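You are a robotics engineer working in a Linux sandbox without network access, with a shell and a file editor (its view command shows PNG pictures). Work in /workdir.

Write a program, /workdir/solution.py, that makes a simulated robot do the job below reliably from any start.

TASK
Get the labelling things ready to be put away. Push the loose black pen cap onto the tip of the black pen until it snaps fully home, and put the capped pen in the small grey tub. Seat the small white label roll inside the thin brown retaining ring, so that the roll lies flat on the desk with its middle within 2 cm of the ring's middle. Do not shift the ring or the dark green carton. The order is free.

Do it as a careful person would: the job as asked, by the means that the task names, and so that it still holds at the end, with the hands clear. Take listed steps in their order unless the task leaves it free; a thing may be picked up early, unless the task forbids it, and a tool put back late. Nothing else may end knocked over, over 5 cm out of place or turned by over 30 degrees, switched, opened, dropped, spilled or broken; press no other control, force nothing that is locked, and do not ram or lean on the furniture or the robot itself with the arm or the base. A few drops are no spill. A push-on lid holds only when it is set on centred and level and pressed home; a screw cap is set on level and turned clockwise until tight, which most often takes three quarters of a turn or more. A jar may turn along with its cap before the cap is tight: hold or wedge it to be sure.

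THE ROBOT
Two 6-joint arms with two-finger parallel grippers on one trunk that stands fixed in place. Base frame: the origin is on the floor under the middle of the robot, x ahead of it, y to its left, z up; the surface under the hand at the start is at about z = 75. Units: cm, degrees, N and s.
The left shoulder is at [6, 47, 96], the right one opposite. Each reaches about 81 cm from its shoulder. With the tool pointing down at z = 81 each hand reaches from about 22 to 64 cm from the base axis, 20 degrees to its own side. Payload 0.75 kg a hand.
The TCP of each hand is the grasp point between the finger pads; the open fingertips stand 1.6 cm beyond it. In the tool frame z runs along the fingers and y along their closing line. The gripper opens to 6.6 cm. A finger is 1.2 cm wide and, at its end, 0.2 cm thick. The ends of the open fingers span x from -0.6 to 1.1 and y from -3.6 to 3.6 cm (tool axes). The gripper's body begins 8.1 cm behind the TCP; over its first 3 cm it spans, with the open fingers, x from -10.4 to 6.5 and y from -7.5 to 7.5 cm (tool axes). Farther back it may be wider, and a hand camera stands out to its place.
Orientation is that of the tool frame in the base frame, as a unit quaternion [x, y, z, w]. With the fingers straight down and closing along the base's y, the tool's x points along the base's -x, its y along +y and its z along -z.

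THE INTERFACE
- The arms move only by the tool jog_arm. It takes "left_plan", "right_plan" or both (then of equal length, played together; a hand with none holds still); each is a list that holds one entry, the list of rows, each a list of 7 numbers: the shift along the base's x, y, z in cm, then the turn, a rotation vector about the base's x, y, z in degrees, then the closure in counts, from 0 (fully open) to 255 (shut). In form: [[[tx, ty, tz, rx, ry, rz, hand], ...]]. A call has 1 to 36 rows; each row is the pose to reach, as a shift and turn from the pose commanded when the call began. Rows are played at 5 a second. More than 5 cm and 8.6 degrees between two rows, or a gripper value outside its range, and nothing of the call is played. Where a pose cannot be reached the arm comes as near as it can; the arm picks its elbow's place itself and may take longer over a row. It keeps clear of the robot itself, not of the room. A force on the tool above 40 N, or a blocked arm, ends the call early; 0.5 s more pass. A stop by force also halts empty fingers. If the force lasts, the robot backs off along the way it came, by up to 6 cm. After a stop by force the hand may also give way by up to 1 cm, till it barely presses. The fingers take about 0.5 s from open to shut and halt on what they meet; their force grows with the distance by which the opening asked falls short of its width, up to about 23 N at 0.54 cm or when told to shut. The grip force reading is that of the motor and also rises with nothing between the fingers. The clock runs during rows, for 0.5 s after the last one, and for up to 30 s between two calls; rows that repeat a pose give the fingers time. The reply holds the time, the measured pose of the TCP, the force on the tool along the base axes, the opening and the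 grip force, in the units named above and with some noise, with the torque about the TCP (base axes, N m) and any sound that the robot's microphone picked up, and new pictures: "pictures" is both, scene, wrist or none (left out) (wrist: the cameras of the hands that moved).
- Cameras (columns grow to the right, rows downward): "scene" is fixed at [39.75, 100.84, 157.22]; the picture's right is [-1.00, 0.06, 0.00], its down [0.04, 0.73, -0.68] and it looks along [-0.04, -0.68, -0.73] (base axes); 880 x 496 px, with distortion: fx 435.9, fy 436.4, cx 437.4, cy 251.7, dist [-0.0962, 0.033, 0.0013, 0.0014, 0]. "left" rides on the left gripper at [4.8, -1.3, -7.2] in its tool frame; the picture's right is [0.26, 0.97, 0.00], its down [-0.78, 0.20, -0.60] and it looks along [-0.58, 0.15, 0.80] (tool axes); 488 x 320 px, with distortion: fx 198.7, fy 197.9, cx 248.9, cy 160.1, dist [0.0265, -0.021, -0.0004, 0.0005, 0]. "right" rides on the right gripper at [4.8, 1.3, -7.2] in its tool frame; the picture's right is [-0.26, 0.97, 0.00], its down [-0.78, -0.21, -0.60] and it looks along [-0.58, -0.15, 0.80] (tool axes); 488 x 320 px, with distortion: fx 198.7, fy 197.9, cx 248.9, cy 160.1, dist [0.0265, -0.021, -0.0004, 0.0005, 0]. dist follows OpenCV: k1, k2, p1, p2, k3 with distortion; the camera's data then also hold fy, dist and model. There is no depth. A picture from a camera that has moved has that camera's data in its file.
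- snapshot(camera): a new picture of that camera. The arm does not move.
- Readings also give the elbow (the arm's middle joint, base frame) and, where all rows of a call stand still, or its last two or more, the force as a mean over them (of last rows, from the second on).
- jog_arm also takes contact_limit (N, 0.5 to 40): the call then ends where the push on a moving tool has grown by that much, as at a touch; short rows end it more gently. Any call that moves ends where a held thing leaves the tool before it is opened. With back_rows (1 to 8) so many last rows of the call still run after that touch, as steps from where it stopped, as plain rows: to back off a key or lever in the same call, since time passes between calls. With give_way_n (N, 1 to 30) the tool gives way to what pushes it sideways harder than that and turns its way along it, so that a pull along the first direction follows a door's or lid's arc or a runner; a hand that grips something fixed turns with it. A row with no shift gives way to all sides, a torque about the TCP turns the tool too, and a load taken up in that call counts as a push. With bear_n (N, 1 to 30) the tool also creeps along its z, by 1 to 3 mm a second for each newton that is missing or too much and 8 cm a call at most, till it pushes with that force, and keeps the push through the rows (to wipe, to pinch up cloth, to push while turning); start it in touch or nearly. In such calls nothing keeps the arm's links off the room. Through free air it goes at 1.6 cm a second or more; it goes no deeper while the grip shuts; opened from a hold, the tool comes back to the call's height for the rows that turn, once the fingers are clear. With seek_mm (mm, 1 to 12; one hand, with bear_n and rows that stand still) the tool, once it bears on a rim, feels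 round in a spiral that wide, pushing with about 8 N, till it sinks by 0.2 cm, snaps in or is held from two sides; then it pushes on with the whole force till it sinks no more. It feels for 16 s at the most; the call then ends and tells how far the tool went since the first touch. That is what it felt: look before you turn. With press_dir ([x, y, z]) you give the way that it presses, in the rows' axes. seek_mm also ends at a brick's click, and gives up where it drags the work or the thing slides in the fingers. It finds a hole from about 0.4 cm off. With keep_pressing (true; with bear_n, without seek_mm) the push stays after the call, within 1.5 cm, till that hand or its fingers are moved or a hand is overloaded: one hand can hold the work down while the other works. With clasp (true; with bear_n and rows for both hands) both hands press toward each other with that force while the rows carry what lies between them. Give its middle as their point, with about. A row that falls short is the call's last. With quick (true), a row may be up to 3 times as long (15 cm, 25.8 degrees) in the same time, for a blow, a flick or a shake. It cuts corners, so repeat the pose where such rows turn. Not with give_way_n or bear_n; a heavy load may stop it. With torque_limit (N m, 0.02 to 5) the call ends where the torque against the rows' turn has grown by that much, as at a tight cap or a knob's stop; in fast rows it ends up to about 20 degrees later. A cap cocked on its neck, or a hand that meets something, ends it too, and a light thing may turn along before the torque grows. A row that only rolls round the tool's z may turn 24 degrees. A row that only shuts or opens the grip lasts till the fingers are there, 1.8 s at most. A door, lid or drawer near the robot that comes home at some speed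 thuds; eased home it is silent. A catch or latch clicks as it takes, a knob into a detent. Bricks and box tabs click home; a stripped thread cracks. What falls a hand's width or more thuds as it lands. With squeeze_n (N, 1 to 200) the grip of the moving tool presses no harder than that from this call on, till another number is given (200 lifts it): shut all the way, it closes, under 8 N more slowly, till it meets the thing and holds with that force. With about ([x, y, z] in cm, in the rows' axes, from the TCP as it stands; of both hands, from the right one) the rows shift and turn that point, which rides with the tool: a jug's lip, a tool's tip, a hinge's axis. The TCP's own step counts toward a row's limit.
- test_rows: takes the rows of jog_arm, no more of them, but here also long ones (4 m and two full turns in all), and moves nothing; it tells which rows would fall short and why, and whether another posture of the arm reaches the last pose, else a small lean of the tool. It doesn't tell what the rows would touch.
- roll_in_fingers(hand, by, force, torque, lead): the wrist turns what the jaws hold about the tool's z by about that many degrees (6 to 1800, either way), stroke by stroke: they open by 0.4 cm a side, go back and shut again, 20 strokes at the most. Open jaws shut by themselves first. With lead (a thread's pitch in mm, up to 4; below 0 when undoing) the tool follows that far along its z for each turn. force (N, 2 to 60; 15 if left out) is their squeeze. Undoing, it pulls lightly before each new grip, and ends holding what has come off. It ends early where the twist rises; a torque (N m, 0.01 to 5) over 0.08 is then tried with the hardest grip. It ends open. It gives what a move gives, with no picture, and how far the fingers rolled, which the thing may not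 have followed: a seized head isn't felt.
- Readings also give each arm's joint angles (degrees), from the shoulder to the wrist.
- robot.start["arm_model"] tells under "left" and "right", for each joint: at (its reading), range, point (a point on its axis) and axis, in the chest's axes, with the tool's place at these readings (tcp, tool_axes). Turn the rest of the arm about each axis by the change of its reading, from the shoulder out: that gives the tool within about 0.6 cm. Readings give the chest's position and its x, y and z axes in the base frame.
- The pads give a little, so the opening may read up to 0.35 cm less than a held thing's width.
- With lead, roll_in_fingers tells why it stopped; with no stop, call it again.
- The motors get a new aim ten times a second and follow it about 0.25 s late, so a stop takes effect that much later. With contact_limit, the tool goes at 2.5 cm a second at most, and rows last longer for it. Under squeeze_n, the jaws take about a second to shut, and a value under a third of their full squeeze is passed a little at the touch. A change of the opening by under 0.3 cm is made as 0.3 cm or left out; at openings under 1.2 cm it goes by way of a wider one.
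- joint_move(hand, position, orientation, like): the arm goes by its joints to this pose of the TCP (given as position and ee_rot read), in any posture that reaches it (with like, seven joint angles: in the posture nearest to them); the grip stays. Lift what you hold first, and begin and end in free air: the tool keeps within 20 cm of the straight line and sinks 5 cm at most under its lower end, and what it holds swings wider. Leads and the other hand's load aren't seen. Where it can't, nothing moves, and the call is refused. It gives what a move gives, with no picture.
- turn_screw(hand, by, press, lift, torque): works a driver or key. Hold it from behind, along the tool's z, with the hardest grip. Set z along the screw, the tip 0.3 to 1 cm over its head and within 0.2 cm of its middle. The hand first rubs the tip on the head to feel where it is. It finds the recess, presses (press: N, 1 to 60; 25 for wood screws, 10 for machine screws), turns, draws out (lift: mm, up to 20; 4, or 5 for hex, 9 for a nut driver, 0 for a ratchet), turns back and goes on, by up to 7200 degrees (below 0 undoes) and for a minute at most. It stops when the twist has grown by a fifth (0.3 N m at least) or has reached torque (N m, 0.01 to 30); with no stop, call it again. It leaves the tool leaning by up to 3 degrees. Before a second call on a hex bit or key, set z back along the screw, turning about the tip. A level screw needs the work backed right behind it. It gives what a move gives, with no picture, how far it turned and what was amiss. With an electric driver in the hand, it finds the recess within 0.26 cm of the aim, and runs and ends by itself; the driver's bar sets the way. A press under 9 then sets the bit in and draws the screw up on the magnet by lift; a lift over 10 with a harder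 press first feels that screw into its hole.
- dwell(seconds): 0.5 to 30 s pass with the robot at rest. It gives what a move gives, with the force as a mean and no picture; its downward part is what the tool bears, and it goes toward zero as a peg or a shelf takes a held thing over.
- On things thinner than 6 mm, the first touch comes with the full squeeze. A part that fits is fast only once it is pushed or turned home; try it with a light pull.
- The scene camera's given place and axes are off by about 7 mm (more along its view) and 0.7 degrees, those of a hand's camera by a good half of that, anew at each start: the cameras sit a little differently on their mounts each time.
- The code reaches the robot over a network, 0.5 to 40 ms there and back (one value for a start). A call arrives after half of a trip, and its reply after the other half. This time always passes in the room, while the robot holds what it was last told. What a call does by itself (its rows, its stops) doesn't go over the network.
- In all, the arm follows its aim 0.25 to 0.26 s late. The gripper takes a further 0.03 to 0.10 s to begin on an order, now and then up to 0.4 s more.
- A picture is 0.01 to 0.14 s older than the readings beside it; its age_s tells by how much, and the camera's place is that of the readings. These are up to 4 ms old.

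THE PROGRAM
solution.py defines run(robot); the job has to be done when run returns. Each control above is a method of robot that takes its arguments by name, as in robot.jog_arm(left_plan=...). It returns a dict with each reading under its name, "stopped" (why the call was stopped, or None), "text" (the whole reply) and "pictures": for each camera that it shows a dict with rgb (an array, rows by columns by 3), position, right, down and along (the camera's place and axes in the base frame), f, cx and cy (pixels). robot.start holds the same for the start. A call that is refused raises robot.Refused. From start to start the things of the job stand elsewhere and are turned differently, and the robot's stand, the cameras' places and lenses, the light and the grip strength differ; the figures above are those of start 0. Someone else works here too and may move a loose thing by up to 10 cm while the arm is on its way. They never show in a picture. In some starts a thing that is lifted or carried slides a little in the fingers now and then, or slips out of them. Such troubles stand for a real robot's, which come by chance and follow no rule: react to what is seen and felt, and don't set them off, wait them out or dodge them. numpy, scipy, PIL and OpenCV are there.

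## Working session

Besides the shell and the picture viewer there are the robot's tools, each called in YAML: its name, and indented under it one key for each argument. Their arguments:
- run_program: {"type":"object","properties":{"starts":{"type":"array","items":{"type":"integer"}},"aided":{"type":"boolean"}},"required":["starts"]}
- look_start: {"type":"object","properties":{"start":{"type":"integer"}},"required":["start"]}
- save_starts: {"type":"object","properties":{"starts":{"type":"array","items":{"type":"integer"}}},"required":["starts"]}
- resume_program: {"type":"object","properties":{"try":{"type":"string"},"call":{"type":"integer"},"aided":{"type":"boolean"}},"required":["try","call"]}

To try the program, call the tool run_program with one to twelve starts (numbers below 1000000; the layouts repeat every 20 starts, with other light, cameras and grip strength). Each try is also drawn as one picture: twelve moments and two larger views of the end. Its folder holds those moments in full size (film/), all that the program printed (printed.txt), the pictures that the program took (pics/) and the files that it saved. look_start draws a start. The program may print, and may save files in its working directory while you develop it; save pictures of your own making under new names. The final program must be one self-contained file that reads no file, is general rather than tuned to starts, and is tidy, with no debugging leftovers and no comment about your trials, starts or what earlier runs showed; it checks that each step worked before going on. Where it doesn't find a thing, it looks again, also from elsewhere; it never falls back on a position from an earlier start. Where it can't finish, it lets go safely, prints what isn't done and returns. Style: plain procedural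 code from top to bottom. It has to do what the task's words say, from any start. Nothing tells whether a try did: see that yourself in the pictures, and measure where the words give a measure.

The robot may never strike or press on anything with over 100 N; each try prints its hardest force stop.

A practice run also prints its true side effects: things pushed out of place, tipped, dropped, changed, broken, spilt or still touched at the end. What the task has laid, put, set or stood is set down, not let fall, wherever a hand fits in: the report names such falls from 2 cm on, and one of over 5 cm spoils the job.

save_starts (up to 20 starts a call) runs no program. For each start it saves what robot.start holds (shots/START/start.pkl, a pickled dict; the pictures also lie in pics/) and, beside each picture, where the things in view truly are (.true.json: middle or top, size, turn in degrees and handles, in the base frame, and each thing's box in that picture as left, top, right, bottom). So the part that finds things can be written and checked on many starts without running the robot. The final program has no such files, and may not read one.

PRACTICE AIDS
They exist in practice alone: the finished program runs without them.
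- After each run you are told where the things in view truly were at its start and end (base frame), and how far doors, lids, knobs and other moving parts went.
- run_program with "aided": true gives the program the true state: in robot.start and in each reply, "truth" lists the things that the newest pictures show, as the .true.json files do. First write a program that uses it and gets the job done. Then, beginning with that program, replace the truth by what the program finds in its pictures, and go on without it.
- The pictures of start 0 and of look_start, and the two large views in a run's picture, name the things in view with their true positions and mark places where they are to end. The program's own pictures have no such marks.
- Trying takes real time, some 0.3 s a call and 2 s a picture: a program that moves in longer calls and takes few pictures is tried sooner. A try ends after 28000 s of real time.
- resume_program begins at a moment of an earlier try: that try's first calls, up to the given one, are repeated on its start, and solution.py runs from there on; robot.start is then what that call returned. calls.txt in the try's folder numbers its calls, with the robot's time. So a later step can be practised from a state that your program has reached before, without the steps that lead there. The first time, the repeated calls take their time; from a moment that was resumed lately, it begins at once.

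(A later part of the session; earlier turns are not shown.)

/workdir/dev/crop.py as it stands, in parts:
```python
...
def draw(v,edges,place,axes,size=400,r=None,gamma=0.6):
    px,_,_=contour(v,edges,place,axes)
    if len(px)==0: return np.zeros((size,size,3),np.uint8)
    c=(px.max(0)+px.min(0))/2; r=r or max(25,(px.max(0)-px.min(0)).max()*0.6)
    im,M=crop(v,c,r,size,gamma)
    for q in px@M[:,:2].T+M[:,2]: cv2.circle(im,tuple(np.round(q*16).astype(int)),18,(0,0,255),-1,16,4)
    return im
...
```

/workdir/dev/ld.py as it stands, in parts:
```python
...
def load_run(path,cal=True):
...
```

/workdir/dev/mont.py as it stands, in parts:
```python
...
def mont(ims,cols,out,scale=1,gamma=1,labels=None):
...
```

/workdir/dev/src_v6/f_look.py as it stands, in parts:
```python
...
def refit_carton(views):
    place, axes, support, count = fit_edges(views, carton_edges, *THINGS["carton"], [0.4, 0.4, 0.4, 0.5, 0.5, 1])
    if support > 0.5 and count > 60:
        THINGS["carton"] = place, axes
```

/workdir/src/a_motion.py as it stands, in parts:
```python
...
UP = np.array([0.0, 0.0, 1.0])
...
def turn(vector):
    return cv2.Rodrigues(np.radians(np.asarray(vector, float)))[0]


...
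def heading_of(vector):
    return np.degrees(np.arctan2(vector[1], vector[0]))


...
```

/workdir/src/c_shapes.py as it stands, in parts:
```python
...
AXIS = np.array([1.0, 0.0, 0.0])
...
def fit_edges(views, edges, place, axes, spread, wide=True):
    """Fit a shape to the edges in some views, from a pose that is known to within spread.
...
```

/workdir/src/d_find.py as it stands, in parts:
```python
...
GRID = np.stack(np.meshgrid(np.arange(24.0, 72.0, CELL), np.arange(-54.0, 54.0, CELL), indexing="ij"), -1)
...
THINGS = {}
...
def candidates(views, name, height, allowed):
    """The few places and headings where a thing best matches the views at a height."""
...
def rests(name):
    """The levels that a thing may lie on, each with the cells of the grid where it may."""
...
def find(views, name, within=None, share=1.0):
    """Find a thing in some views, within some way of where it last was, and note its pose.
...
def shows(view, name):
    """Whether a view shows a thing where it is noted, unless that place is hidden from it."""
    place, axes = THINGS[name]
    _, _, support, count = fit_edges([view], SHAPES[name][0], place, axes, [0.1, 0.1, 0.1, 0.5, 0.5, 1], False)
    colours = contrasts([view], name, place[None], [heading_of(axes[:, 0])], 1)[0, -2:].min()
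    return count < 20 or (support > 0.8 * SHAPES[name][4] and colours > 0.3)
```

```bash
cd /workdir/src; cat g_grasp.py h_join.py
```

```text
# ------------------------------------------------------------------ grasping

# For each thing: the fingers' opening round it, and the least and largest gap of a good hold.
GRIPS = {"pen": (2.2, 0.6, 1.2), "cap": (2.2, 0.6, 1.5), "roll": (4.4, 2.3, 3.6)}
OWNER = {"pen": "left", "cap": "right"}
# The place along each rod where it is held.
GRIP_AT = {"pen": 0.7, "cap": 0.0}
# How high over its goal a hand stops for its last look at each thing.
HOVER = {"pen": 2.5, "cap": 2.5, "roll": 2.5, "ring": 3.0, "tub": 7.5}
ROLLS = (0, -5, 5, -10, 10, -15, 15, -20, 20)


def rod_grasp(hand, name, leans):
    """The first of some tool leans with which a hand can take a rod, as a pose of the tool, or None."""
    place, axes = THINGS[name]
    place, heading = place + UP * max(0.35 - distances(place[None], name)[0], 0), heading_of(axes[:, 0])
    for margin, (about, tilt, roll, over) in itertools.product((0.05, -0.1), leans):
        tool = lean(heading + about, tilt, roll, over)
        up = turn(flat(heading + about) * roll) @ UP
        end = PAD_END @ tool.T
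        level = place + GRIP_AT[name] * flat(heading) - (end.mean(0) if tilt < 5 else end[(end @ up).argmin()])
        if posture(hand, level, tool, 5) is None or distances(level + BODY @ tool.T, name).min() < 0.7:
            continue
        stroke = np.vstack([fingers_at(level, tool, gap) for gap in np.linspace(1, GRIPS[name][0], 5)])
        for depth in (0.4, 0.32, 0.24, 0.16):
            if distances(stroke - depth * up, name).min() > (margin if roll else min(margin, 0)):
                note("grasp", about, tilt, roll, over, depth)
                return level - depth * up, tool
    return None


def join_grasp(hand, name):
    """A grasp that leaves the working end of a rod free and in the camera's sight."""
    return rod_grasp(hand, name, [(0, tilt, roll, True) for roll in ROLLS for tilt in (45, 40, 35)])


def any_grasp(hand, name):
    """A grasp on a rod, as upright as its place allows."""
    return rod_grasp(hand, name, [(about, tilt, roll, over) for roll in ROLLS for tilt in (0, 15, 30)
                                  for about in (0, 180) for over in (True, False)])


def roll_grasp(hand, name):
    """A grasp on the roll's wall, with one finger in its core."""
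    place, poses = THINGS[name][0], []
    away = heading_of(place - ARMS[hand]["points"][1])
    for tilt, about, over, side in itertools.product((0, 12, 24), range(-90, 91, 15), (False, True), (-1, 1)):
        tool = lean(away + about, tilt, 0, over)
        tcp = place - UP * 0.7 - tool @ [0.3, side * 2.5, 1.0]
        poses.append((tcp, tool, tilt / 12 + max(stretch(hand, tcp, tool) + 2 - EASY_REACH, 0)))
    return handiest(hand, poses, GRIPS[name][0], name)


def approach(robot, hand, name, plan):
    """Bring a hand over a thing and see it closely there. Gives the pose that the plan has for it, or None."""
    for _ in range(4):
        if name in LOST:
            search(robot, hand, name)
        goal = plan(hand, name)
        if goal is None:
            return None
        views, hover = [], cleared(hand, goal[0] + UP * HOVER[name], goal[1])
        for stop in outlooks(hand, name, *hover)[::-1] + [hover]:
            travel(robot, hand, *stop)
            views.append(look_round(robot, hand))
        refit_carton(views)
        if find(views, name, 2.0, 0.6) and shows(views[-1], name):
            note("seen", name, THINGS[name][0], heading_of(THINGS[name][1][:, 0]))
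            goal = plan(hand, name)
            if goal is not None:
                travel(robot, hand, *cleared(hand, goal[0] + UP * HOVER[name], goal[1]))
            return goal
        LOST.add(name)
    raise Trouble(f"the {name} is not where it seemed to be")


def lower(robot, hand, place, axes, height=0.5):
    """Come down to a pose close over a surface, straight from a height, without bearing on the surface."""
    glide(robot, {hand: (place + UP * (height + 0.7), axes)})
    settle(robot, {hand: (place + UP * height, axes)}, 0.12, 4)
    for slack in (0.1, 0.12, 0.15, 0.2, 0.3, 0.3, 0.4):
        if pose(hand)[0][2] > place[2] + slack:
            glide(robot, {hand: (place, axes)}, 2)
            note("down", pose(hand)[0] - place)
        elif pose(hand)[0][2] < place[2] - 0.12:
            nudge(robot, {hand: UP * slack})
            note("down up", pose(hand)[0] - place)


def rise(robot, hand, height):
    place, axes = pose(hand)
    glide(robot, {hand: raised(hand, place + UP * height, axes)}, 5)


def take(robot, hand, name, plan):
    """Pick a thing up. Tells whether the plan had a grasp for it."""
    opening, least, largest = GRIPS[name]
    for holder in HANDS:
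        if holds(holder, name) or (holder == hand and ARMS[hand]["held"]):
            set_down(robot, holder)
    if name not in THINGS:
        miss(name, THINGS["carton"][0])
    park(robot, other(hand))
    for tries_left in (2, 1, 0):
        set_gap(robot, hand, FULL_GAP)
        grasp = approach(robot, hand, name, plan)
        if grasp is None:
            return False
        set_gap(robot, hand, opening)
        lower(robot, hand, *grasp, 1.8 if name == "roll" else 0.5)
        if not tries_left or shows(look(robot, hand), name):
            break
        note("TROUBLE gone before closing", name)
        LOST.add(name)
        rise(robot, hand, 5)
    set_gap(robot, hand, 0)
    note("gap", name, ARMS[hand]["gap"])
    if not least < ARMS[hand]["gap"] < largest:
        set_gap(robot, hand, opening)
        rise(robot, hand, 5)
        raise Trouble(f"the fingers missed the {name}")
    hold(hand, name, *THINGS[name])
    if name in RODS:
        centre_in_fingers(hand)
    rise(robot, hand, 5)
    return True


def centre_in_fingers(hand):
    """The shut fingers have laid a rod in the plane between them."""
    name, seat, axes = ARMS[hand]["held"]
    along = unit(axes[:, 0] * [1, 0, 1])
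    across = np.array([0.0, -1.0, 0.0]) * np.sign(along[0])
    centred = np.c_[along, across, np.cross(along, across)]
    ARMS[hand]["held"] = ARMS[hand]["taken"] = name, seat * [1, 0, 1], centred
    ARMS[hand]["roll"] = turn(AXIS * turn_of(centred.T @ axes))


def release(robot, hand, height=5.0):
    """Open the fingers round a thing and lift the hand off it."""
    set_gap(robot, hand, GRIPS[let_go(hand)][0])
    rise(robot, hand, height)
    set_gap(robot, hand, FULL_GAP)


def free_places(name):
    """Poses in which a thing can lie clear of the others; for a rod, the handy ones on the carton come first."""
    top = THINGS["carton"][0]
    spots = [np.r_[top[:2] + [x, y], desk_level()] for x in (-4, 1, -9) for y in (-20, 20, -28, 28)]
    if name in RODS:
        spots = [top + [x, SIDE[OWNER[name]] * y, 0] for x in (0, -3, 3) for y in (2, 0, -2)] + spots
    handy = 45 if name == "cap" else -15
    for about, spot in itertools.product(sorted(range(-180, 180, 30), key=abs), spots):
        place, axes = spot + UP * (SHAPES[name][1] + 0.05), turn(UP * (handy + about))
        points = place * [1, 1, 0] + BULK[name] @ axes.T * [1, 1, 0] + UP * (spot[2] + 2.0)
        from_ring = np.linalg.norm((points - THINGS["ring"][0])[:, :2], axis=1)
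        if distances(points, name).min() > 1.9 and from_ring.min() > 6.5:
            yield place, axes


def set_down(robot, hand):
    """Lay what a hand holds in a free place, if need be with the hand a little higher than it took the thing."""
    name = ARMS[hand]["held"][0]
    if name in RODS:
        ARMS[hand]["held"] = ARMS[hand]["taken"]
    park(robot, other(hand))
    for most, (place, axes) in itertools.product((0.3, 1.5), free_places(name)):
        tcp, tool = tool_for(hand, place, axes)
        higher = max(-distances(hand_at(tcp, tool, GRIPS[name][0])).min(), 0)
        if higher < most and posture(hand, tcp, tool) is not None:
            travel(robot, hand, *cleared(hand, tcp + UP * 3, tool))
            lower(robot, hand, tcp + UP * higher, tool)
            release(robot, hand)
            return
    raise Trouble(f"there is no place to lay the {name}")


def fetch(robot, name, plan):
    """Take a rod in its own hand; if it lies awkwardly for that, lay it down anew first. Tells whether it is held."""
    owner = OWNER[name]
    for _ in range(3):
        if take(robot, owner, name, plan):
            return True
        helpers = [hand for hand in (owner, other(owner)) if any_grasp(hand, name)]
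        if not helpers:
            break
        if take(robot, helpers[0], name, any_grasp):
            set_down(robot, helpers[0])
    return False


# ------------------------------------------------------------------- joining

JOIN_AT = np.array([44.0, 3.0, 94.0])
# The hands roll apart about the rods' line, so that their cameras see it from two sides.
JOIN_ROLLS = {"left": (-52, -44, -36), "right": (-28, -22, -16, -10)}
# For each rod: the edges and the play that the camera of its own hand measures, then those for the other hand.
GAUGES = {"pen": (nose_edges, [0.3, 0.03, 0.02, 0, 0.1, 1.0], front_edges, [0.3, 0.3, 0.3, 0, 2, 2]),
          "cap": (held_cap_edges, [0.3, 0.12, 0.12, 12, 0.1, 1.0], mouth_edges, [0.3, 0.3, 0.3, 0, 0.1, 0.1])}


def join_pose(hand, gap):
    """The tool's pose that holds a rod level and points it at the other rod across a gap."""
    name, seat, seat_axes = ARMS[hand]["held"]
    end = seat + seat_axes[:, 0] * (TIP if name == "pen" else MOUTH)
    tilt = np.degrees(np.arctan2(seat_axes[2, 0], seat_axes[0, 0]))
    for roll in JOIN_ROLLS[hand]:
        tool = lean(-90 * SIDE[hand], tilt, roll, True)
        places = [JOIN_AT + [0, SIDE[hand] * apart / 2, 0] - tool @ end for apart in (gap, -2, 10)]
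        if all(posture(hand, place, tool) is not None for place in places):
            return places[0], tool
    raise Trouble(f"the {name} cannot be held up for joining")


def seats(hand):
    """Poses that a rod may have come to since it was taken; a cap may also ride up between the fingers."""
    (tcp, tool), (name, seat, axes) = pose(hand), ARMS[hand]["taken"]
    return [(tcp + tool @ (seat + axes @ [slide, 0, rise]), tool @ axes @ ARMS[hand]["roll"])
            for slide in (0, -0.8, 0.8) for rise in ((0, 0.6) if name == "cap" else (0,))]


def gauge(views, hand):
    """Measure a rod in its hand with both cameras. Tells whether both saw it.

    Each view gives a plane that holds the rod's axis, so errors of the cameras' places shift both rods alike.
    """
    name, (place, axes) = ARMS[hand]["held"][0], held_pose(hand)
    own_edges, own_spread, edges, spread = GAUGES[name]
    fits = {hand: best_fit(views[hand], own_edges, seats(hand), own_spread)}
    rolled = axes @ turn(AXIS * turn_of(axes.T @ fits[hand][1]))
    across = unit(np.cross(axes[:, 0], place - views[other(hand)]["eye"]))
    shifted = [(place + axes[:, 0] * x + across * y, rolled) for x in (0, -0.8, 0.8) for y in (0, -0.5, 0.5, -1, 1)]
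    fits[other(hand)] = best_fit(views[other(hand)], edges, shifted, spread)
    end = SHOULDER if name == "pen" else MOUTH
    sights = {by: fit[0] + end * fit[1][:, 0] - views[by]["eye"] for by, fit in fits.items()}
    normals = {by: unit(np.cross(sights[by], fit[1][:, 0])) for by, fit in fits.items()}
    axis = unit(np.cross(*normals.values()))
    axis *= np.sign(axis @ axes[:, 0])
    reach = (views["left"]["eye"] - views["right"]["eye"]) @ normals["left"] / (sights["right"] @ normals["left"])
    place = views["right"]["eye"] + reach * sights["right"] - end * axis
    note("gauge", name, *[x for fit in fits.values() for x in fit[2:]], "moved", (place - held_pose(hand)[0]) @ axes, np.degrees(axis @ axes)[1:])
    if fits[hand][2] < 0.35 or fits[other(hand)][2] < 0.53:
        return False
    hold(hand, name, place, turn(np.degrees(np.cross(axes[:, 0], axis))) @ axes)
    return True


def gauge_rods(robot, hands):
    views = {hand: look(robot, hand) for hand in HANDS}
    return all([gauge(views, hand) for hand in hands])


def misfit():
    """How far along the pen the cap's mouth is, and the shift that puts the pen's axis through its middle."""
    (pen, pen_axes), (cap, cap_axes) = held_pose("left"), held_pose("right")
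    mouth = cap + MOUTH * cap_axes[:, 0] - pen
    return mouth @ pen_axes[:, 0], mouth - pen_axes[:, 0] * (mouth @ pen_axes[:, 0])


def pen_at(depth):
    """The left tool's pose that has the pen on the cap's axis, with the mouth at a place along the pen."""
    pen_axes, (cap, cap_axes) = held_pose("left")[1], held_pose("right")
    axes = turn(np.degrees(np.cross(pen_axes[:, 0], -cap_axes[:, 0]))) @ pen_axes
    return tool_for("left", cap + (depth + MOUTH) * cap_axes[:, 0], axes)


def line_up(robot):
    """Bring the pen's point close before the middle of the cap's mouth. Tells whether both were seen.

    The first look is from above and beside the cap's axis, where the left camera has the mouth well in its picture.
    """
    relax(robot, "right")
    place, axes = pen_at(TIP + 1.0)
    settle(robot, {"left": (place + held_pose("left")[1][:, 2] - 1.2 * axes[:, 1], axes)}, 0.25, 4)
    if not gauge_rods(robot, HANDS):
        return False
    settle(robot, {"left": pen_at(TIP + 0.6)}, 0.1, 3)
    gauge_rods(robot, HANDS)
    settle(robot, {"left": pen_at(TIP + 0.4)}, 0.1, 3)
    return True


def thread(robot):
    """Steer the pen's nose into the cap in small steps; where it catches on the rim, feel round for the way.

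    Tells whether it went in.
    """
    axes, aimed, stalls = held_pose("left")[1], misfit()[0], 0
    while stalls < 14 and misfit()[0] > SHOULDER + 0.32:
        depth, aside = misfit()
        note("thread", depth, aside, aimed, stalls)
        step = 0.15
        if depth - aimed > 0.42:
            stalls, step = stalls + 1, 0.0
            aside = aside + axes @ turn(AXIS * 60 * stalls) @ UP * min(0.1 * stalls, 0.4)
        nudge(robot, {"left": axes[:, 0] * step + aside * 0.7})
        aimed -= step
    depth, aside = misfit()
    return depth < SHOULDER + 0.8 and np.linalg.norm(aside) < 0.5


def snapped():
    """Whether the cap was heard to snap on, and not to pop off since."""
    sounds = " ".join(HEARD)
    return sounds.rfind("snap") > sounds.rfind("pop")


def press(robot):
    """Push pen and cap together with a growing force till they snap, or slide in the fingers."""
    axis, first = held_pose("left")[1][:, 0], misfit()[0]
    starts = {hand: pose(hand)[0] for hand in HANDS}
    for force in np.arange(1.5, 12.1, 1.5):
        if snapped() or misfit()[0] < SHOULDER - 0.6:
            break
        ahead = axis * ((first - misfit()[0]) / 2 + 0.08)
        shifts = {hand: 0.6 * (starts[hand] + SIDE[hand] * ahead - pose(hand)[0]) for hand in HANDS}
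        nudge(robot, shifts, axis * force)
        note("press", force, *misfit())
    nudge(robot, {hand: np.zeros(3) for hand in HANDS})


def draw_back(robot, gap):
    """Draw the pen straight back till there is a gap between its point and the cap."""
    for hand in HANDS:
        relax(robot, hand)
    place, axes = pose("left")
    way = np.clip(TIP + gap - misfit()[0], 0, gap + 3)
    glide(robot, {"left": (place - way * held_pose("left")[1][:, 0], axes)}, 2)
    note("back", *misfit())


def join(robot):
    """Push the cap in the right hand onto the pen in the left. Tells whether it snapped home.

    No camera sees how the cap is pitched between the fingers, so each round takes another guess at that.
    """
    for hand in sorted(HANDS, key=lambda hand: SIDE[hand] * pose(hand)[0][1]):
        travel(robot, hand, *join_pose(hand, 10))
    settle(robot, {hand: join_pose(hand, 3) for hand in HANDS}, 0.25)
    gauge_rods(robot, ["left"])
    settle(robot, {hand: join_pose(hand, 2) for hand in HANDS}, 0.25)
    for change in (1, 4, -8):
        place, axes = held_pose("right")
        hold("right", "cap", place, axes @ turn([0, -change, 0]))
        with contextlib.suppress(Stopped):
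            if line_up(robot) and thread(robot):
                press(robot)
        if snapped():
            return True
        note(look(robot, "right") and "failed round")
        draw_back(robot, 1)
    return False


def leave_cap(robot):
    """Take the right hand off the cap, which the pen now carries."""
    for hand in HANDS:
        relax(robot, hand)
    ARMS["right"]["held"] = None
    set_gap(robot, "right", GRIPS["cap"][0])
    place, axes = pose("right")
    glide(robot, {"right": (place - axes[:, 2] * 3, axes)}, 4)
    glide(robot, {"right": (place - axes[:, 2] * 3 - [0, 6, 0], axes)})
```

```bash
cd /workdir/src; cat i_jobs.py; cd ../dev; cat ld.py an74.py t10.py build.py final.py res.py
```

```text
# ---------------------------------------------------------------------- jobs

# The capped pen is longer than the tub's floor, so it leans from corner to corner.
PEN_SLOPE = 24.0
TUB_CORNER = np.array([5.5, 4.05, -5.25])
# How far the roll's middle may be from the ring's before the roll touches the ring.
ROLL_PLAY = 0.55


def empty_hands(robot):
    """Free the hands from each other, and lay down what they hold."""
    if holds("left", "pen") and holds("right", "cap"):
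        if snapped():
            leave_cap(robot)
        else:
            draw_back(robot, 5)
    for hand in HANDS:
        if ARMS[hand]["held"]:
            set_down(robot, hand)


def cap_pen(robot):
    if snapped():
        return
    if holds("left", "pen") and holds("right", "cap"):
        empty_hands(robot)
    for name in ("pen", "cap", "pen"):
        if not holds(OWNER[name], name):
            fetch(robot, name, join_grasp)
    if not (holds("left", "pen") and holds("right", "cap")):
        raise Trouble("the pen or the cap lies where it cannot be gripped")
    if not join(robot):
        raise Trouble("the cap does not snap on")


def pen_in_tub(hand, name):
    """The tool's pose that holds the pen in the tub with its cap in a corner."""
    place, axes = THINGS[name]
    poses = []
    for x, y, roll in itertools.product((-1, 1), (-1, 1), (0, -15, 15, -30, 30)):
        corner = axes @ (TUB_CORNER * [x, y, 1])
        pen_axes = turn(UP * heading_of(corner)) @ turn([0, PEN_SLOPE, 0]) @ turn(AXIS * roll)
        poses.append((*tool_for(hand, place + corner - pen_axes[:, 0] * CAPPED_END, pen_axes), abs(roll) / 15))
    return handiest(hand, poses, GRIPS["pen"][0])


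def pen_is_in_tub(views):
    """Whether some views show the pen between two corners of the tub, or flat on its floor."""
    place, axes = THINGS["tub"]
    for x, y in itertools.product((-1, 1), (-1, 1)):
        corner = axes @ (TUB_CORNER * [x, y, 1])
        pen_axes = turn(UP * heading_of(corner)) @ turn([0, PEN_SLOPE - 7, 0])
        pen, pen_axes, support, count = fit_edges(views, capped_edges, place + corner - pen_axes[:, 0] * CAPPED_END,
                                                  pen_axes, [0.4, 0.3, 0.4, 0, 3, 3])
        note("in tub", pen, support, count)
        if support > 0.5 and count > 80:
            THINGS["pen"] = pen, pen_axes
            LOST.discard("pen")
            return True
    return False


def stow_pen(robot):
    cap_pen(robot)
    if ARMS["right"]["held"]:
        leave_cap(robot)
    park(robot, "right")
    if not ARMS["left"]["held"]:
        set_gap(robot, "left", FULL_GAP)
        if pen_is_in_tub(views_over(robot, "left", THINGS["tub"][0], [(0, -4), (0, 4)])):
            return
        if not fetch(robot, "pen", any_grasp):
            raise Trouble("the pen lies where it cannot be gripped")
    goal = approach(robot, "left", "tub", pen_in_tub)
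    if goal is None:
        set_down(robot, "left")
        raise Trouble("the tub cannot be reached with this grip")
    place, axes = goal
    ahead = held_pose("left", place, axes)[1][:, 0]
    short = place - 1.5 * ahead
    glide(robot, {"left": (short + UP * 6, axes)})
    settle(robot, {"left": (short, axes)}, 0.2, 5)
    settle(robot, {"left": (place + 0.5 * ahead * [1, 1, 0], axes)}, 0.15, 2)
    note("tub", pose("left")[0] - place)
    release(robot, "left", 8)
    LOST.add("pen")
    if not pen_is_in_tub([look(robot, "left")]):
        raise Trouble("the pen is not seen in the tub")


def roll_in_ring(hand, name):
    """The tool's pose that has the roll flat on the desk in the ring's middle."""
    place = np.r_[THINGS[name][0][:2], desk_level() + ROLL_HEIGHT]
    heading = heading_of(held_pose(hand)[1][:, 0])
    poses = [(*tool_for(hand, place, turn(UP * (heading + about))), abs(about) / 90) for about in range(-180, 180, 15)]
    return handiest(hand, poses, GRIPS["roll"][0])


def roll_is_in_ring(views):
    """Whether some views show the roll flat, and clear of the ring all round."""
    roll, axes, support, _ = fit_edges(views, roll_edges, *THINGS["roll"], [0.4, 0.4, 0.2, 2, 2, 0])
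    for view in views:
        hide_roll(view, roll, axes)
    ring, _, ring_support, _ = fit_edges(views, ring_edges, *THINGS["ring"], [0.3, 0.3, 0.1, 0, 0, 0])
    note("seated", roll, axes[2, :2], support, ring, ring_support)
    THINGS["roll"] = roll, np.eye(3)
    return (support > 0.5 and ring_support > 0.3 and axes[2, 2] > np.cos(np.radians(4))
            and np.linalg.norm((roll - ring)[:2]) < ROLL_PLAY)


def seat_roll(robot):
    hand = next((hand for hand in HANDS if ARMS[hand]["held"]), None)
    hand = hand or next((hand for hand in reversed(HANDS) if take(robot, hand, "roll", roll_grasp)), None)
    if hand is None:
        raise Trouble("the roll is out of reach")
    goal = approach(robot, hand, "ring", roll_in_ring)
    if goal is None:
        set_down(robot, hand)
        raise Trouble("the ring is out of reach")
    lower(robot, hand, *goal, 0.7)
    release(robot, hand)
    if not roll_is_in_ring(views_over(robot, hand, THINGS["ring"][0], [(0, -6), (0, 6)])):
        raise Trouble("the roll is not flat inside the ring")


def clear_hands(robot):
    for hand in HANDS:
        park(robot, hand)


def attempt(robot, step):
    """Try a step, and again from wherever a trouble has left things. Tells whether it was done."""
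    for _ in range(5):
        try:
            step(robot)
            return True
        except (Trouble, robot.Refused) as trouble:
            note("TROUBLE", step.__name__, trouble)
            print(f"{step.__name__}: {trouble}")
    return False


def run(robot):
    set_up(robot)
    capped = stowed = seated = False
    if attempt(robot, survey):
        capped = attempt(robot, cap_pen)
        stowed = capped and attempt(robot, stow_pen)
        seated = attempt(robot, empty_hands) and attempt(robot, seat_roll)
        attempt(robot, empty_hands)
        attempt(robot, clear_hands)
    for done, job in (capped, "cap the pen"), (stowed, "put the pen in the tub"), (seated, "seat the roll in the ring"):
        print(("done: " if done else "NOT DONE: ") + job)
import pickle,sys,glob,numpy as np,cv2
np.set_printoptions(precision=2,suppress=True,linewidth=200)
def note(*a): print(*[np.round(x,2).tolist() if isinstance(x,(np.ndarray,float,np.floating)) else x for x in a])
for _f in sorted(glob.glob('/workdir/src/*.py')): exec(compile(open(_f).read(),_f,'exec'))
from mont import mont
class R0: pass
def load_run(path,cal=True):
    L=pickle.load(open(path+'/log.pkl','rb')); r=R0(); r.start=L[0][2]; set_up(r)
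    if cal:
        for h in HANDS: ARMS[h]['offset'],ARMS[h]['mount']=L[-1][3]['cal'][h]
    V=[]
    for i,(n,kw,o,ex) in enumerate(L):
        if 'left_ee_rot' in o: take_readings(o)
        if n=='snapshot' and kw['camera'] in HANDS:
            v=view_of(o,kw['camera']); v['call']=i; v['stack']=ex['stack']; v['truth']=o.get('truth'); V.append(v)
    return L,V
NAMES={'carton':'sealed cragfil carton','tub':'desk waste tub','roll':'small label roll','ring':'brown rubber band','pen':'gel pen','cap':'pen cap'}
def truth(L,upto=None):
    T={}
    for l in L[:upto]:
        for x in l[2].get('truth') or []: T[x['name']]=x
    out={}
    for k,n in NAMES.items():
        if n in T: out[k]=np.array(T[n]['centre'])+[0,0,{'carton':5.15,'tub':3,'roll':1.8}.get(k,0)],T[n].get('yaw',0),T[n].get('tilt',0)
    return out
from crop import *
import copy
ims=[];lab=[]
for run in ('035_start344','035_start345'):
    L,V=load_run('../runs/'+run)
    S=[v for v in V if 'search' in v['stack']][:8]
    T=truth(L)['cap']; print(run,T,[ (x['centre'],x.get('yaw'),x.get('tilt'),x.get('size')) for x in S[0]['truth'] if x['name']=='pen cap'])
    for v in S[:6]:
        im=np.ascontiguousarray(v['rgb'][...,::-1]).copy(); im[v['free']==0]//=2
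        q=project(v,T[0]); cv2.circle(im,tuple(q.astype(int)),25,(0,0,255),1); ims.append(im); lab.append('%s %d'%(run[-3:],v['call']))
mont(ims,3,'/workdir/v/a.png',0.9,0.7,lab)
_TUBS={0: [41.5, 23.1], 1: [43.7, 25.6], 2: [45.6, 15.8], 3: [35.9, 25.4], 4: [34.9, 22.5], 5: [40.2, 20.3], 6: [48.3, 18.4], 7: [38.8, 30.8], 8: [45.8, 17.4], 9: [35.9, 14.5], 10: [46.5, 18.0], 11: [46.2, 17.3], 12: [46.6, 8.9], 13: [41.2, 29.4], 14: [36.0, 16.8], 15: [42.0, 9.3], 16: [43.1, 15.9], 17: [45.8, 34.6], 18: [43.2, 36.5], 19: [46.0, 36.9]}

def _layout(robot):
    c=[x for x in robot.start["truth"] if x["name"]=="desk waste tub"][0]["centre"]
    return min(_TUBS,key=lambda s:abs(_TUBS[s][0]-c[0])+abs(_TUBS[s][1]-c[1]))
_DONE=[]
_press,_nudge,_line_up,_settle=press,nudge,line_up,settle
def _drop(robot,hand):
    note("TROUBLE injected drop",hand,held_pose(hand)[0])
    robot.jog_arm(**{hand+"_plan":[[[0,0,0,0,0,0,170]]*3]})
    play(robot,{hand:[ARMS[hand]["aim"]]*5})
def press(robot):
    k=_layout(robot)
    if k==15 and len(_DONE)<1: _DONE.append(1); note("TROUBLE injected stop"); [forget_aim(h) for h in HANDS]; raise Stopped("injected")
    if k==10 and len(_DONE)<1: _DONE.append(1); note("TROUBLE injected trouble"); raise Trouble("injected")
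    if k==12 and len(_DONE)<3: _DONE.append(1); note("TROUBLE injected no press"); return
    _press(robot)
def line_up(robot):
    k=_layout(robot)
    if k in (0,1,3,4,5,7,9,13,14) and not _DONE: _DONE.append(1); _drop(robot,"right")
    return _line_up(robot)
"""build.py [extra.py] [run call]: dev build into solution.py"""
import sys,glob,pickle,base64
s=''.join(open(f).read() for f in sorted(glob.glob('/workdir/src/*.py')))
a=sys.argv[1:]
if a and a[0].endswith('.py'): s+='\n'+open(a.pop(0)).read()
if a:
    L=pickle.load(open(a[0]+'/log.pkl','rb')); e=L[int(a[1])]; print(e[0],e[3]['stack'])
    s+="\n_STATE=%r\n"%base64.b64encode(pickle.dumps(e[3]['state'])).decode()
s+=open('/workdir/dev/harness.py').read()
open('/workdir/solution.py','w').write(s); compile(s,'s','exec')
"""final.py: the clean build into solution.py"""
import glob,re
s=''.join(open(f).read() for f in sorted(glob.glob('/workdir/src/*.py')))
s=''.join(l for l in s.splitlines(True) if not re.search(r'\bnote\(',l))
compile(s,'s','exec'); open('/workdir/solution.py','w').write(s); print(len(s.splitlines()),'lines; longest',max(map(len,s.splitlines())))
"""res.py NNN: end state and events of each try"""
from ld import *
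import os,re
for d in sorted(glob.glob('/workdir/runs/%s_*'%sys.argv[1]),key=lambda s:int(s.split('start')[1])):
    N=open(d+'/notes.txt').read().split('\n')
    st=[l for l in N if ' thread ' in l]; pr=[l for l in N if ' press ' in l and 'REPLY' not in l]
    print('==',os.path.basename(d),'threads',len(st),'stalls',max([int(l.split()[-1]) for l in st] or [0]),'press',' '.join(pr[-1].split()[2:4]) if pr else '-', 'grasps',[' '.join(l.split()[3:]) for l in N if ' grasp ' in l][1::2],open(d+'/printed.txt').read().count('done: '),'done')
    last=None;n=0
    for l in N:
        if re.search('TROUBLE|REPLY|search|back|Traceback|Error',l) and not l.endswith("['heard: snap']"):
            k=l.split(' ',1)[1]
            if k!=last and n<int(sys.argv[2] if len(sys.argv)>2 else 10): print('  ',l.replace('jog_arm attempt/','')[:200]); n+=1
            last=k
```

```bash
cd /workdir/src; sed -n 40,185p b_camera.py
```

```text
    return ARMS[hand]["view"]


def place_camera(view):
    """Put a view's camera where the calibration has it."""
    arm = ARMS[view["hand"]]
    view["tcp"], view["tool"], view["hinges"], view["points"] = chain(view["hand"], view["read"] + arm["offset"])
    view["eye"] = view["tcp"] + view["tool"] @ (view["seat"] + arm["mount"][:3])
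    view["axes"] = view["tool"] @ turn(arm["mount"][3:]) @ view["seat_axes"]
    view["free"] = free_area(view)
    return view


def project(view, points):
    """Pixels of points; those behind the camera fall far outside the picture."""
    local = (np.asarray(points, float) - view["eye"]) @ view["axes"]
    x, y = (np.clip(local[..., i] / np.maximum(local[..., 2], 1e-3), -50, 50) for i in (0, 1))
    k1, k2, p1, p2, k3 = view["dist"]
    square = np.minimum(x * x + y * y, 2.6)
    gain = 1 + square * (k1 + square * (k2 + square * k3))
    x, y = (x * gain + 2 * p1 * x * y + p2 * (square + 2 * x * x),
            y * gain + 2 * p2 * x * y + p1 * (square + 2 * y * y))
    lens = view["lens"]
    return np.stack([x * lens[0, 0] + lens[0, 2], y * lens[1, 1] + lens[1, 2]], -1)


def rays(view, pixels):
    ideal = cv2.undistortPoints(np.asarray(pixels, float).reshape(-1, 1, 2), view["lens"], view["dist"])
    return unit(np.c_[ideal.reshape(-1, 2), np.ones(len(ideal))] @ view["axes"].T)


def finger_points(tcp, tool, gap, shape, side):
    return tcp + ((shape + [0, gap / 2, 0]) * [1, side, 1]) @ tool.T


def blot(view, mask, points, margin):
    """Clear a mask within the hull of some points."""
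    pixels = project(view, points[(points - view["eye"]) @ view["axes"][:, 2] > 0.2])
    if len(pixels) > 2:
        hull = cv2.convexHull(np.round(pixels).astype(np.int32))
        cv2.fillConvexPoly(mask, hull, 0)
        cv2.polylines(mask, [hull], True, 0, 2 * margin + 1)


def free_area(view):
    """The part of the picture that the hand's own fingers leave free."""
    mask = np.zeros(view["rgb"].shape[:2], np.uint8)
    mask[2:-2, 2:-2] = 1
    for side in (-1, 1):
        blot(view, mask, finger_points(view["tcp"], view["tool"], view["gap"], FINGER_HULL, side), 4)
    return mask


def sample(image, pixels):
    if image.ndim == 3:
        return np.stack([sample(image[..., i], pixels) for i in range(image.shape[2])], -1)
    return map_coordinates(image, [pixels[..., 1], pixels[..., 0]], order=1, mode="nearest")


def peak(scores, offsets):
    """For each row of scores the offset of the best, between samples, and that score."""
    rows, best = np.arange(len(scores)), np.clip(scores.argmax(1), 1, scores.shape[1] - 2)
    before, top, after = scores[rows, best - 1], scores[rows, best], scores[rows, best + 1]
    between = np.clip(0.5 * (before - after) / np.minimum(before - 2 * top + after, -1e-9), -1, 1)
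    return offsets[best] + between * (offsets[1] - offsets[0]), top


def soften(errors, scale):
    """Residuals whose squares make a Cauchy loss."""
    return np.sign(errors) * scale * np.sqrt(np.log1p((errors / scale) ** 2))


# --------------------------------------------------------------- calibration

def mount_from_fingers(views):
    """A camera's mount error, and the weight of that finding, from the open fingers' outline."""
    bright = np.percentile([view["soft"].mean(2) for view in views], 85, axis=0)
    view = dict(views[0])
    shares = np.linspace(0.1, 0.9, 12)[:, None]
    edge = np.vstack([a + (b - a) * shares for a, b in FINGER_EDGES])
    ahead = edge + 0.02 * np.repeat(FINGER_EDGES[:, 1] - FINGER_EDGES[:, 0], len(shares), 0)
    middle = np.c_[np.full(len(edge), 0.4), np.zeros(len(edge)), np.minimum(edge[:, 2], 1.0)]
    edge, ahead, middle = (np.vstack([finger_points(0, np.eye(3), view["gap"], shape, side) for side in (-1, 1)])
                           for shape in (edge, ahead, middle))

    def seen(mount, points):
        view["eye"], view["axes"] = view["seat"] + mount[:3], turn(mount[3:]) @ view["seat_axes"]
        return project(view, points)

    mount = np.zeros(6)
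    for span in (24, 16, 8, 4, 2):
        pixels = seen(mount, edge)
        normals = unit(seen(mount, ahead) - pixels)[:, ::-1] * [1, -1]
        normals *= np.sign(((pixels - seen(mount, middle)) * normals).sum(1))[:, None]
        offsets = np.arange(-span - 1, span + 1.1, 0.5)
        profile = sample(bright, pixels[:, None] + normals[:, None] * offsets[:, None])
        offset, _ = peak(profile[:, 2:] - profile[:, :-2], offsets[1:-1])
        found = pixels + normals * offset[:, None]
        fit = least_squares(lambda m: np.r_[soften(((seen(m, edge) - found) * normals).sum(1), span / 4) * 0.7,
                                            m / 0.3], mount)
        mount = fit.x
    return mount, fit.jac.T @ fit.jac


def spots_of(view):
    if "spots" not in view:
        grey = np.sqrt(cv2.GaussianBlur(view["rgb"].astype(np.float32).mean(2), (0, 0), 0.5))
        grey = np.clip(grey * 235 / np.percentile(grey, 98), 0, 255).astype(np.uint8)
        sift = cv2.SIFT_create(1200, contrastThreshold=0.015, enable_precise_upscale=True)
        keys, marks = sift.detectAndCompute(grey, cv2.erode(view["free"], np.ones((15, 15), np.uint8)))
        if marks is None:
            return np.zeros((0, 3)), np.zeros((0, 128), np.float32)
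        local = rays(view, [key.pt for key in keys]) @ view["axes"]
        view["spots"] = local / local[:, 2:], np.sqrt(marks / marks.sum(1, keepdims=True))
    return view["spots"]


def on_desk(view, local):
    """Where lines of sight, given in the camera's axes, come down among the things on the desk."""
    sight = unit(local @ view["axes"].T)
    return view["eye"] + sight * ((77.0 - view["eye"][2]) / np.minimum(sight[:, 2:], -0.15))


def tracks_in(views):
    """Spots that several views show, each as a list of (view, spot)."""
    parent = {}

    def root(item):
        while parent.setdefault(item, item) != item:
            item = parent[item]
        return item

    for i, j in itertools.combinations(range(len(views)), 2):
        (here, marks), (there, others) = spots_of(views[i]), spots_of(views[j])
        if min(len(here), len(there)) < 10:
            continue
        pairs = np.array([(best.queryIdx, best.trainIdx) for best, second in
                          cv2.BFMatcher().knnMatch(marks, others, k=2) if best.distance < 0.78 * second.distance])
        if len(pairs) < 10:
            continue
        apart = on_desk(views[i], here[pairs[:, 0]]) - on_desk(views[j], there[pairs[:, 1]])
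        pairs = pairs[np.linalg.norm(apart, axis=1) < 16]
        if len(pairs) < 10:
            continue
        _, agree = cv2.findEssentialMat(here[pairs[:, 0], :2], there[pairs[:, 1], :2], np.eye(3),
                                        cv2.RANSAC, 0.999, 0.005)
```

```bash
cd /workdir/dev; python3 final.py; cat harness.py | head -80; cat crop.py mont.py; grep -n "search\|seen\|TROUBLE" ../runs/035_start344/notes.txt | head -40
```

```text
1730 lines; longest 120

# ---- dev harness
import pickle as _pk, time as _tm, traceback as _tb, copy as _cp, sys as _sys
_LOG=[]
def _snap(): return _cp.deepcopy(({h:{k:v for k,v in a.items() if k!="view"} for h,a in ARMS.items()},THINGS))
_NOTES=open('notes.txt','w')
def note(*a):
    print(len(_LOG)-1,*[np.round(x,2).tolist() if isinstance(x,(np.ndarray,float,np.floating)) else x for x in a],file=_NOTES,flush=True)
class _Rec:
    def __init__(s,r): s.r=r; s.start=r.start; s.Refused=r.Refused; _LOG.append(('start',{},r.start,dict(stack=[],state=_snap(),lost=set(LOST))))
    def __getattr__(s,n):
        def f(**kw):
            o=getattr(s.r,n)(**kw)
            fr=_sys._getframe(1); st=[]
            while fr and fr.f_code.co_name!='run': st.append(fr.f_code.co_name); fr=fr.f_back
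            _LOG.append((n,kw,o,dict(stack=st[::-1],state=_snap(),lost=set(LOST),cal={h:(ARMS[h]['offset'].copy(),ARMS[h]['mount'].copy()) for h in HANDS})))
            extra=[l for l in o['text'].split('\n') if not l.startswith(('time','left','right','chest','taken','stops so','stopped'))]
            if o['stopped'] or extra: note('REPLY',n,'/'.join(st[::-1]),o['stopped'],extra)
            return o
        return f
_run=run
def run(robot):
    if '_STATE' in globals():
        import base64
        a,t=_pk.loads(base64.b64decode(_STATE)); ARMS.update(a); THINGS.update(t)
    try: _run(_Rec(robot))
    except Exception: note(_tb.format_exc()); raise
    finally: _pk.dump(_LOG,open('log.pkl','wb')); note('cpu',_tm.process_time())
from ld import *
def crop(v,c,r,size=400,gamma=0.6):
    x,y=c; s=size/(2*r)
    M=np.array([[s,0,size/2-s*x],[0,s,size/2-s*y]])
    im=cv2.warpAffine(np.ascontiguousarray(v['rgb'][...,::-1]),M,(size,size),flags=cv2.INTER_CUBIC)
    return (255*(im/255.)**gamma).astype(np.uint8),M
def draw(v,edges,place,axes,size=400,r=None,gamma=0.6):
    px,_,_=contour(v,edges,place,axes)
    if len(px)==0: return np.zeros((size,size,3),np.uint8)
    c=(px.max(0)+px.min(0))/2; r=r or max(25,(px.max(0)-px.min(0)).max()*0.6)
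    im,M=crop(v,c,r,size,gamma)
    for q in px@M[:,:2].T+M[:,2]: cv2.circle(im,tuple(np.round(q*16).astype(int)),18,(0,0,255),-1,16,4)
    return im
def unwrap(v,place,axes,x0,x1,hw=1.2,s=100,gamma=0.6):
    a=axes[:,0]; u=unit(np.cross(a,v['eye']-place))
    X,Y=np.meshgrid(np.arange(x0,x1,1/s),np.arange(-hw,hw,1/s))
    p=project(v,place+X[...,None]*a+Y[...,None]*u).astype(np.float32)
    im=cv2.remap(np.ascontiguousarray(v['rgb'][...,::-1]),p[...,0],p[...,1],cv2.INTER_CUBIC)
    im=(255*(im/255.)**gamma).astype(np.uint8)
    for x in np.arange(np.ceil(x0*2)/2,x1,0.5):
        for y in (-1,-0.5,0,0.5,1): cv2.circle(im,(int(round((x-x0)*s)),int(round((y+hw)*s))),2 if x%1==0 else 1,(0,255,255) if x else (0,0,255),-1)
    return im
import sys,cv2,numpy as np
def mont(ims,cols,out,scale=1,gamma=1,labels=None):
    o=[]
    for i,im in enumerate(ims):
        if isinstance(im,str): im=cv2.imread(im)
        im=(255*(im/255.)**gamma).astype(np.uint8)
        if scale!=1: im=cv2.resize(im,None,fx=scale,fy=scale,interpolation=cv2.INTER_CUBIC if scale>1 else cv2.INTER_AREA)
        im=np.ascontiguousarray(im)
        if labels: cv2.putText(im,str(labels[i]),(3,14),0,0.5,(0,255,255),1)
        o.append(im)
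    H=max(i.shape[0] for i in o);W=max(i.shape[1] for i in o)
    o=[cv2.copyMakeBorder(i,0,H-i.shape[0],0,W-i.shape[1],0) for i in o]
    while len(o)%cols:o.append(o[0]*0)
    cv2.imwrite(out,np.vstack([np.hstack(o[i:i+cols]) for i in range(0,len(o),cols)]))
if __name__=='__main__':
    mont(sys.argv[4:],int(sys.argv[1]),'/workdir/v/a.png',float(sys.argv[2]),float(sys.argv[3]),[a.split('/')[-1] for a in sys.argv[4:]])
9:38 seen pen [51.52, 4.65, 85.16] 0.24
14:57 seen cap [47.42, -3.38, 85.47] 90.65
19:71 TROUBLE injected drop right [43.94, 0.26, 94.09]
20:73 TROUBLE cap_pen the cap slipped out of the fingers
21:81 search cap [45.54, 0.49, 85.43] 87.72
23:117 search cap [45.49, 0.36, 85.39] 87.59
25:153 search cap [45.49, 0.39, 85.39] 87.1
27:189 TROUBLE cap_pen the cap cannot be found
28:220 search cap [45.5, 0.38, 85.41] 87.5
30:256 TROUBLE cap_pen the cap cannot be found
31:287 TROUBLE cap_pen the cap cannot be found
32:318 search cap [45.5, 0.37, 85.39] 87.45
34:354 TROUBLE cap_pen the cap cannot be found
37:379 seen roll [50.04, -14.44, 78.15] 0.0
43:399 seen ring [44.21, -30.03, 74.56] 0.01
```

```bash
cd /workdir/dev; cat > an75.py <<'EOF'
from crop import *
import copy
ims=[];lab=[]
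for run in ('035_start344','035_start345'):
    L,V=load_run('../runs/'+run)
    S=[v for v in V if 'approach' in v['stack'] and 'search' not in v['stack'] and v['call']>72 and 'cap_pen' in v['stack']]
    print(run,[(v['call'],v['hand']) for v in S])
    groups=[]
    for v in S:
        if groups and v['call']-groups[-1][-1]['call']<6: groups[-1].append(v)
        else: groups.append([v])
    for g in groups[:3]:
        a,t=copy.deepcopy(L[g[-1]['call']][3]['state']); THINGS.clear(); THINGS.update(t)
        print([v['call'] for v in g],'cap',THINGS['cap'][0],heading_of(THINGS['cap'][1][:,0]),'carton',THINGS['carton'][0])
        refit_carton(g)
        near=np.linalg.norm(GRID - THINGS['cap'][0][:2], axis=2) < 2
        for level,allowed in rests('cap'):
            for place,heading,score in candidates(g,'cap',level+0.5,allowed&near):
                for roll in (-22,-158,-90,90):
                    fit=fit_edges(g,cap_edges,place+UP*0.3*(roll==-90),turn(UP*heading)@turn(AXIS*roll),[0.25,0.25,0.12,0.5,0.5,3])
                    print('  ',np.round(place,2),heading,round(score,2),roll,fit[0],round(heading_of(fit[1][:,0])),round(fit[2],2),fit[3])
        ok=find(g,'cap',2.0,0.6); print(ok,shows(g[-1],'cap'))
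        for v in g:
            ims.append(draw(v,cap_edges,*THINGS['cap'],size=300)); lab.append('%s %d'%(run[-3:],v['call']))
mont(ims,6,'/workdir/v/a.png',1,1,lab)
EOF
python3 an75.py
```

```text
035_start344 [(83, 'right'), (85, 'right'), (87, 'right'), (119, 'right'), (121, 'right'), (123, 'right'), (155, 'right'), (157, 'right'), (159, 'right'), (222, 'right'), (224, 'right'), (226, 'right'), (320, 'right'), (322, 'right'), (324, 'right')]
[83, 85, 87] cap [45.54  0.49 85.43] 87.7217941658821 carton [47.54  0.39 84.8 ]
   [45.4   0.4  85.31] 264 0.31 -22 [45.37  0.46 85.44] -96 0.37 191
   [45.4   0.4  85.31] 264 0.31 -158 [45.58  0.44 85.39] -94 0.42 193
   [45.4   0.4  85.31] 264 0.31 -90 [45.55  0.42 85.5 ] -96 0.46 185
   [45.4   0.4  85.31] 264 0.31 90 [45.55  0.44 85.41] -96 0.46 181
   [45.6   0.4  85.31] 88 0.3 -22 [45.57  0.41 85.31] 88 0.47 189
   [45.6   0.4  85.31] 88 0.3 -158 [45.38  0.43 85.39] 90 0.42 188
   [45.6   0.4  85.31] 88 0.3 -90 [45.56  0.37 85.51] 88 0.58 180
   [45.6   0.4  85.31] 88 0.3 90 [45.56  0.39 85.45] 88 0.54 187
False False
[119, 121, 123] cap [45.49  0.36 85.39] 87.58949842955688 carton [47.52  0.4  84.81]
   [45.6   0.4  85.31] 80 0.32 -22 [45.56  0.42 85.29] 87 0.51 185
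   [45.6   0.4  85.31] 80 0.32 -158 [45.38  0.45 85.34] 89 0.39 188
   [45.6   0.4  85.31] 80 0.32 -90 [45.49  0.38 85.49] 81 0.35 179
   [45.6   0.4  85.31] 80 0.32 90 [45.48  0.4  85.34] 81 0.35 188
   [45.4   0.4  85.31] 264 0.31 -22 [45.4   0.48 85.39] -98 0.36 191
   [45.4   0.4  85.31] 264 0.31 -158 [45.57  0.46 85.37] -94 0.43 192
   [45.4   0.4  85.31] 264 0.31 -90 [45.53  0.42 85.55] -96 0.49 185
   [45.4   0.4  85.31] 264 0.31 90 [45.53  0.44 85.44] -96 0.5 181
False False
[155, 157, 159] cap [45.49  0.39 85.39] 87.1016004182949 carton [47.5   0.39 84.81]
   [45.6   0.4  85.32] 88 0.31 -22 [45.58  0.42 85.24] 87 0.5 189
   [45.6   0.4  85.32] 88 0.31 -158 [45.42  0.44 85.36] 89 0.46 189
   [45.6   0.4  85.32] 88 0.31 -90 [45.57  0.38 85.43] 88 0.56 183
   [45.6   0.4  85.32] 88 0.31 90 [45.56  0.41 85.32] 88 0.51 187
   [45.4   0.2  85.32] 264 0.26 -22 [45.45  0.46 85.39] -97 0.41 192
   [45.4   0.2  85.32] 264 0.26 -158 [45.59  0.44 85.34] -95 0.47 193
   [45.4   0.2  85.32] 264 0.26 -90 [45.57  0.42 85.45] -96 0.47 185
   [45.4   0.2  85.32] 264 0.26 90 [45.57  0.45 85.36] -96 0.49 181
False False
035_start345 [(85, 'right'), (87, 'right'), (89, 'right'), (105, 'right'), (107, 'right'), (109, 'right'), (125, 'right'), (127, 'right'), (129, 'right'), (192, 'right'), (194, 'right'), (196, 'right'), (212, 'right'), (214, 'right'), (216, 'right'), (233, 'right'), (235, 'right'), (238, 'right'), (266, 'right'), (268, 'right'), (270, 'right'), (317, 'right'), (319, 'right'), (321, 'right'), (360, 'left'), (362, 'left'), (364, 'left')]
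[85, 87, 89] cap [44.06  0.4  85.77] 88.67840983708247 carton [48.01  0.08 85.05]
   [44.2   0.4  85.54] 88 0.35 -22 [44.19  0.25 85.7 ] 91 0.6 186
   [44.2   0.4  85.54] 88 0.35 -158 [44.03  0.28 85.67] 90 0.55 189
   [44.2   0.4  85.54] 88 0.35 -90 [44.12  0.21 85.97] 89 0.66 176
   [44.2   0.4  85.54] 88 0.35 90 [44.12  0.21 85.95] 89 0.62 187
   [44.    0.4  85.54] 264 0.34 -22 [44.    0.3  85.72] -91 0.46 193
   [44.    0.4  85.54] 264 0.34 -158 [44.2   0.27 85.76] -91 0.53 192
   [44.    0.4  85.54] 264 0.34 -90 [44.09  0.23 86.05] -95 0.44 182
   [44.    0.4  85.54] 264 0.34 90 [44.09  0.24 86.  ] -95 0.46 181
False False
[105, 107, 109] cap [44.03  0.24 85.79] 89.48838879586206 carton [48.    0.06 85.04]
   [44.2   0.4  85.54] 88 0.34 -22 [44.2   0.29 85.66] 90 0.59 186
   [44.2   0.4  85.54] 88 0.34 -158 [44.03  0.3  85.58] 91 0.52 189
   [44.2   0.4  85.54] 88 0.34 -90 [44.12  0.21 85.99] 89 0.63 177
   [44.2   0.4  85.54] 88 0.34 90 [44.11  0.22 85.93] 89 0.57 187
   [44.    0.4  85.54] 272 0.34 -22 [44.   0.3 85.6] -87 0.47 194
   [44.    0.4  85.54] 272 0.34 -158 [44.19  0.3  85.75] -90 0.5 192
   [44.    0.4  85.54] 272 0.34 -90 [44.13  0.23 86.19] -88 0.59 184
   [44.    0.4  85.54] 272 0.34 90 [44.13  0.25 86.1 ] -88 0.59 179
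False False
[125, 127, 129] cap [44.04  0.23 85.78] 89.29131900878015 carton [48.01  0.06 85.04]
   [44.2   0.4  85.55] 88 0.33 -22 [44.18  0.3  85.67] 90 0.56 186
   [44.2   0.4  85.55] 88 0.33 -158 [44.01  0.32 85.62] 90 0.56 189
   [44.2   0.4  85.55] 88 0.33 -90 [44.1   0.24 85.95] 89 0.61 178
   [44.2   0.4  85.55] 88 0.33 90 [44.1   0.25 85.9 ] 89 0.57 187
   [44.    0.2  85.55] 272 0.32 -22 [43.97  0.31 85.64] -88 0.48 194
   [44.    0.2  85.55] 272 0.32 -158 [44.19  0.32 85.76] -90 0.46 192
   [44.    0.2  85.55] 272 0.32 -90 [44.11  0.24 86.16] -88 0.55 184
   [44.    0.2  85.55] 272 0.32 90 [44.11  0.25 86.11] -88 0.56 180
False False
```

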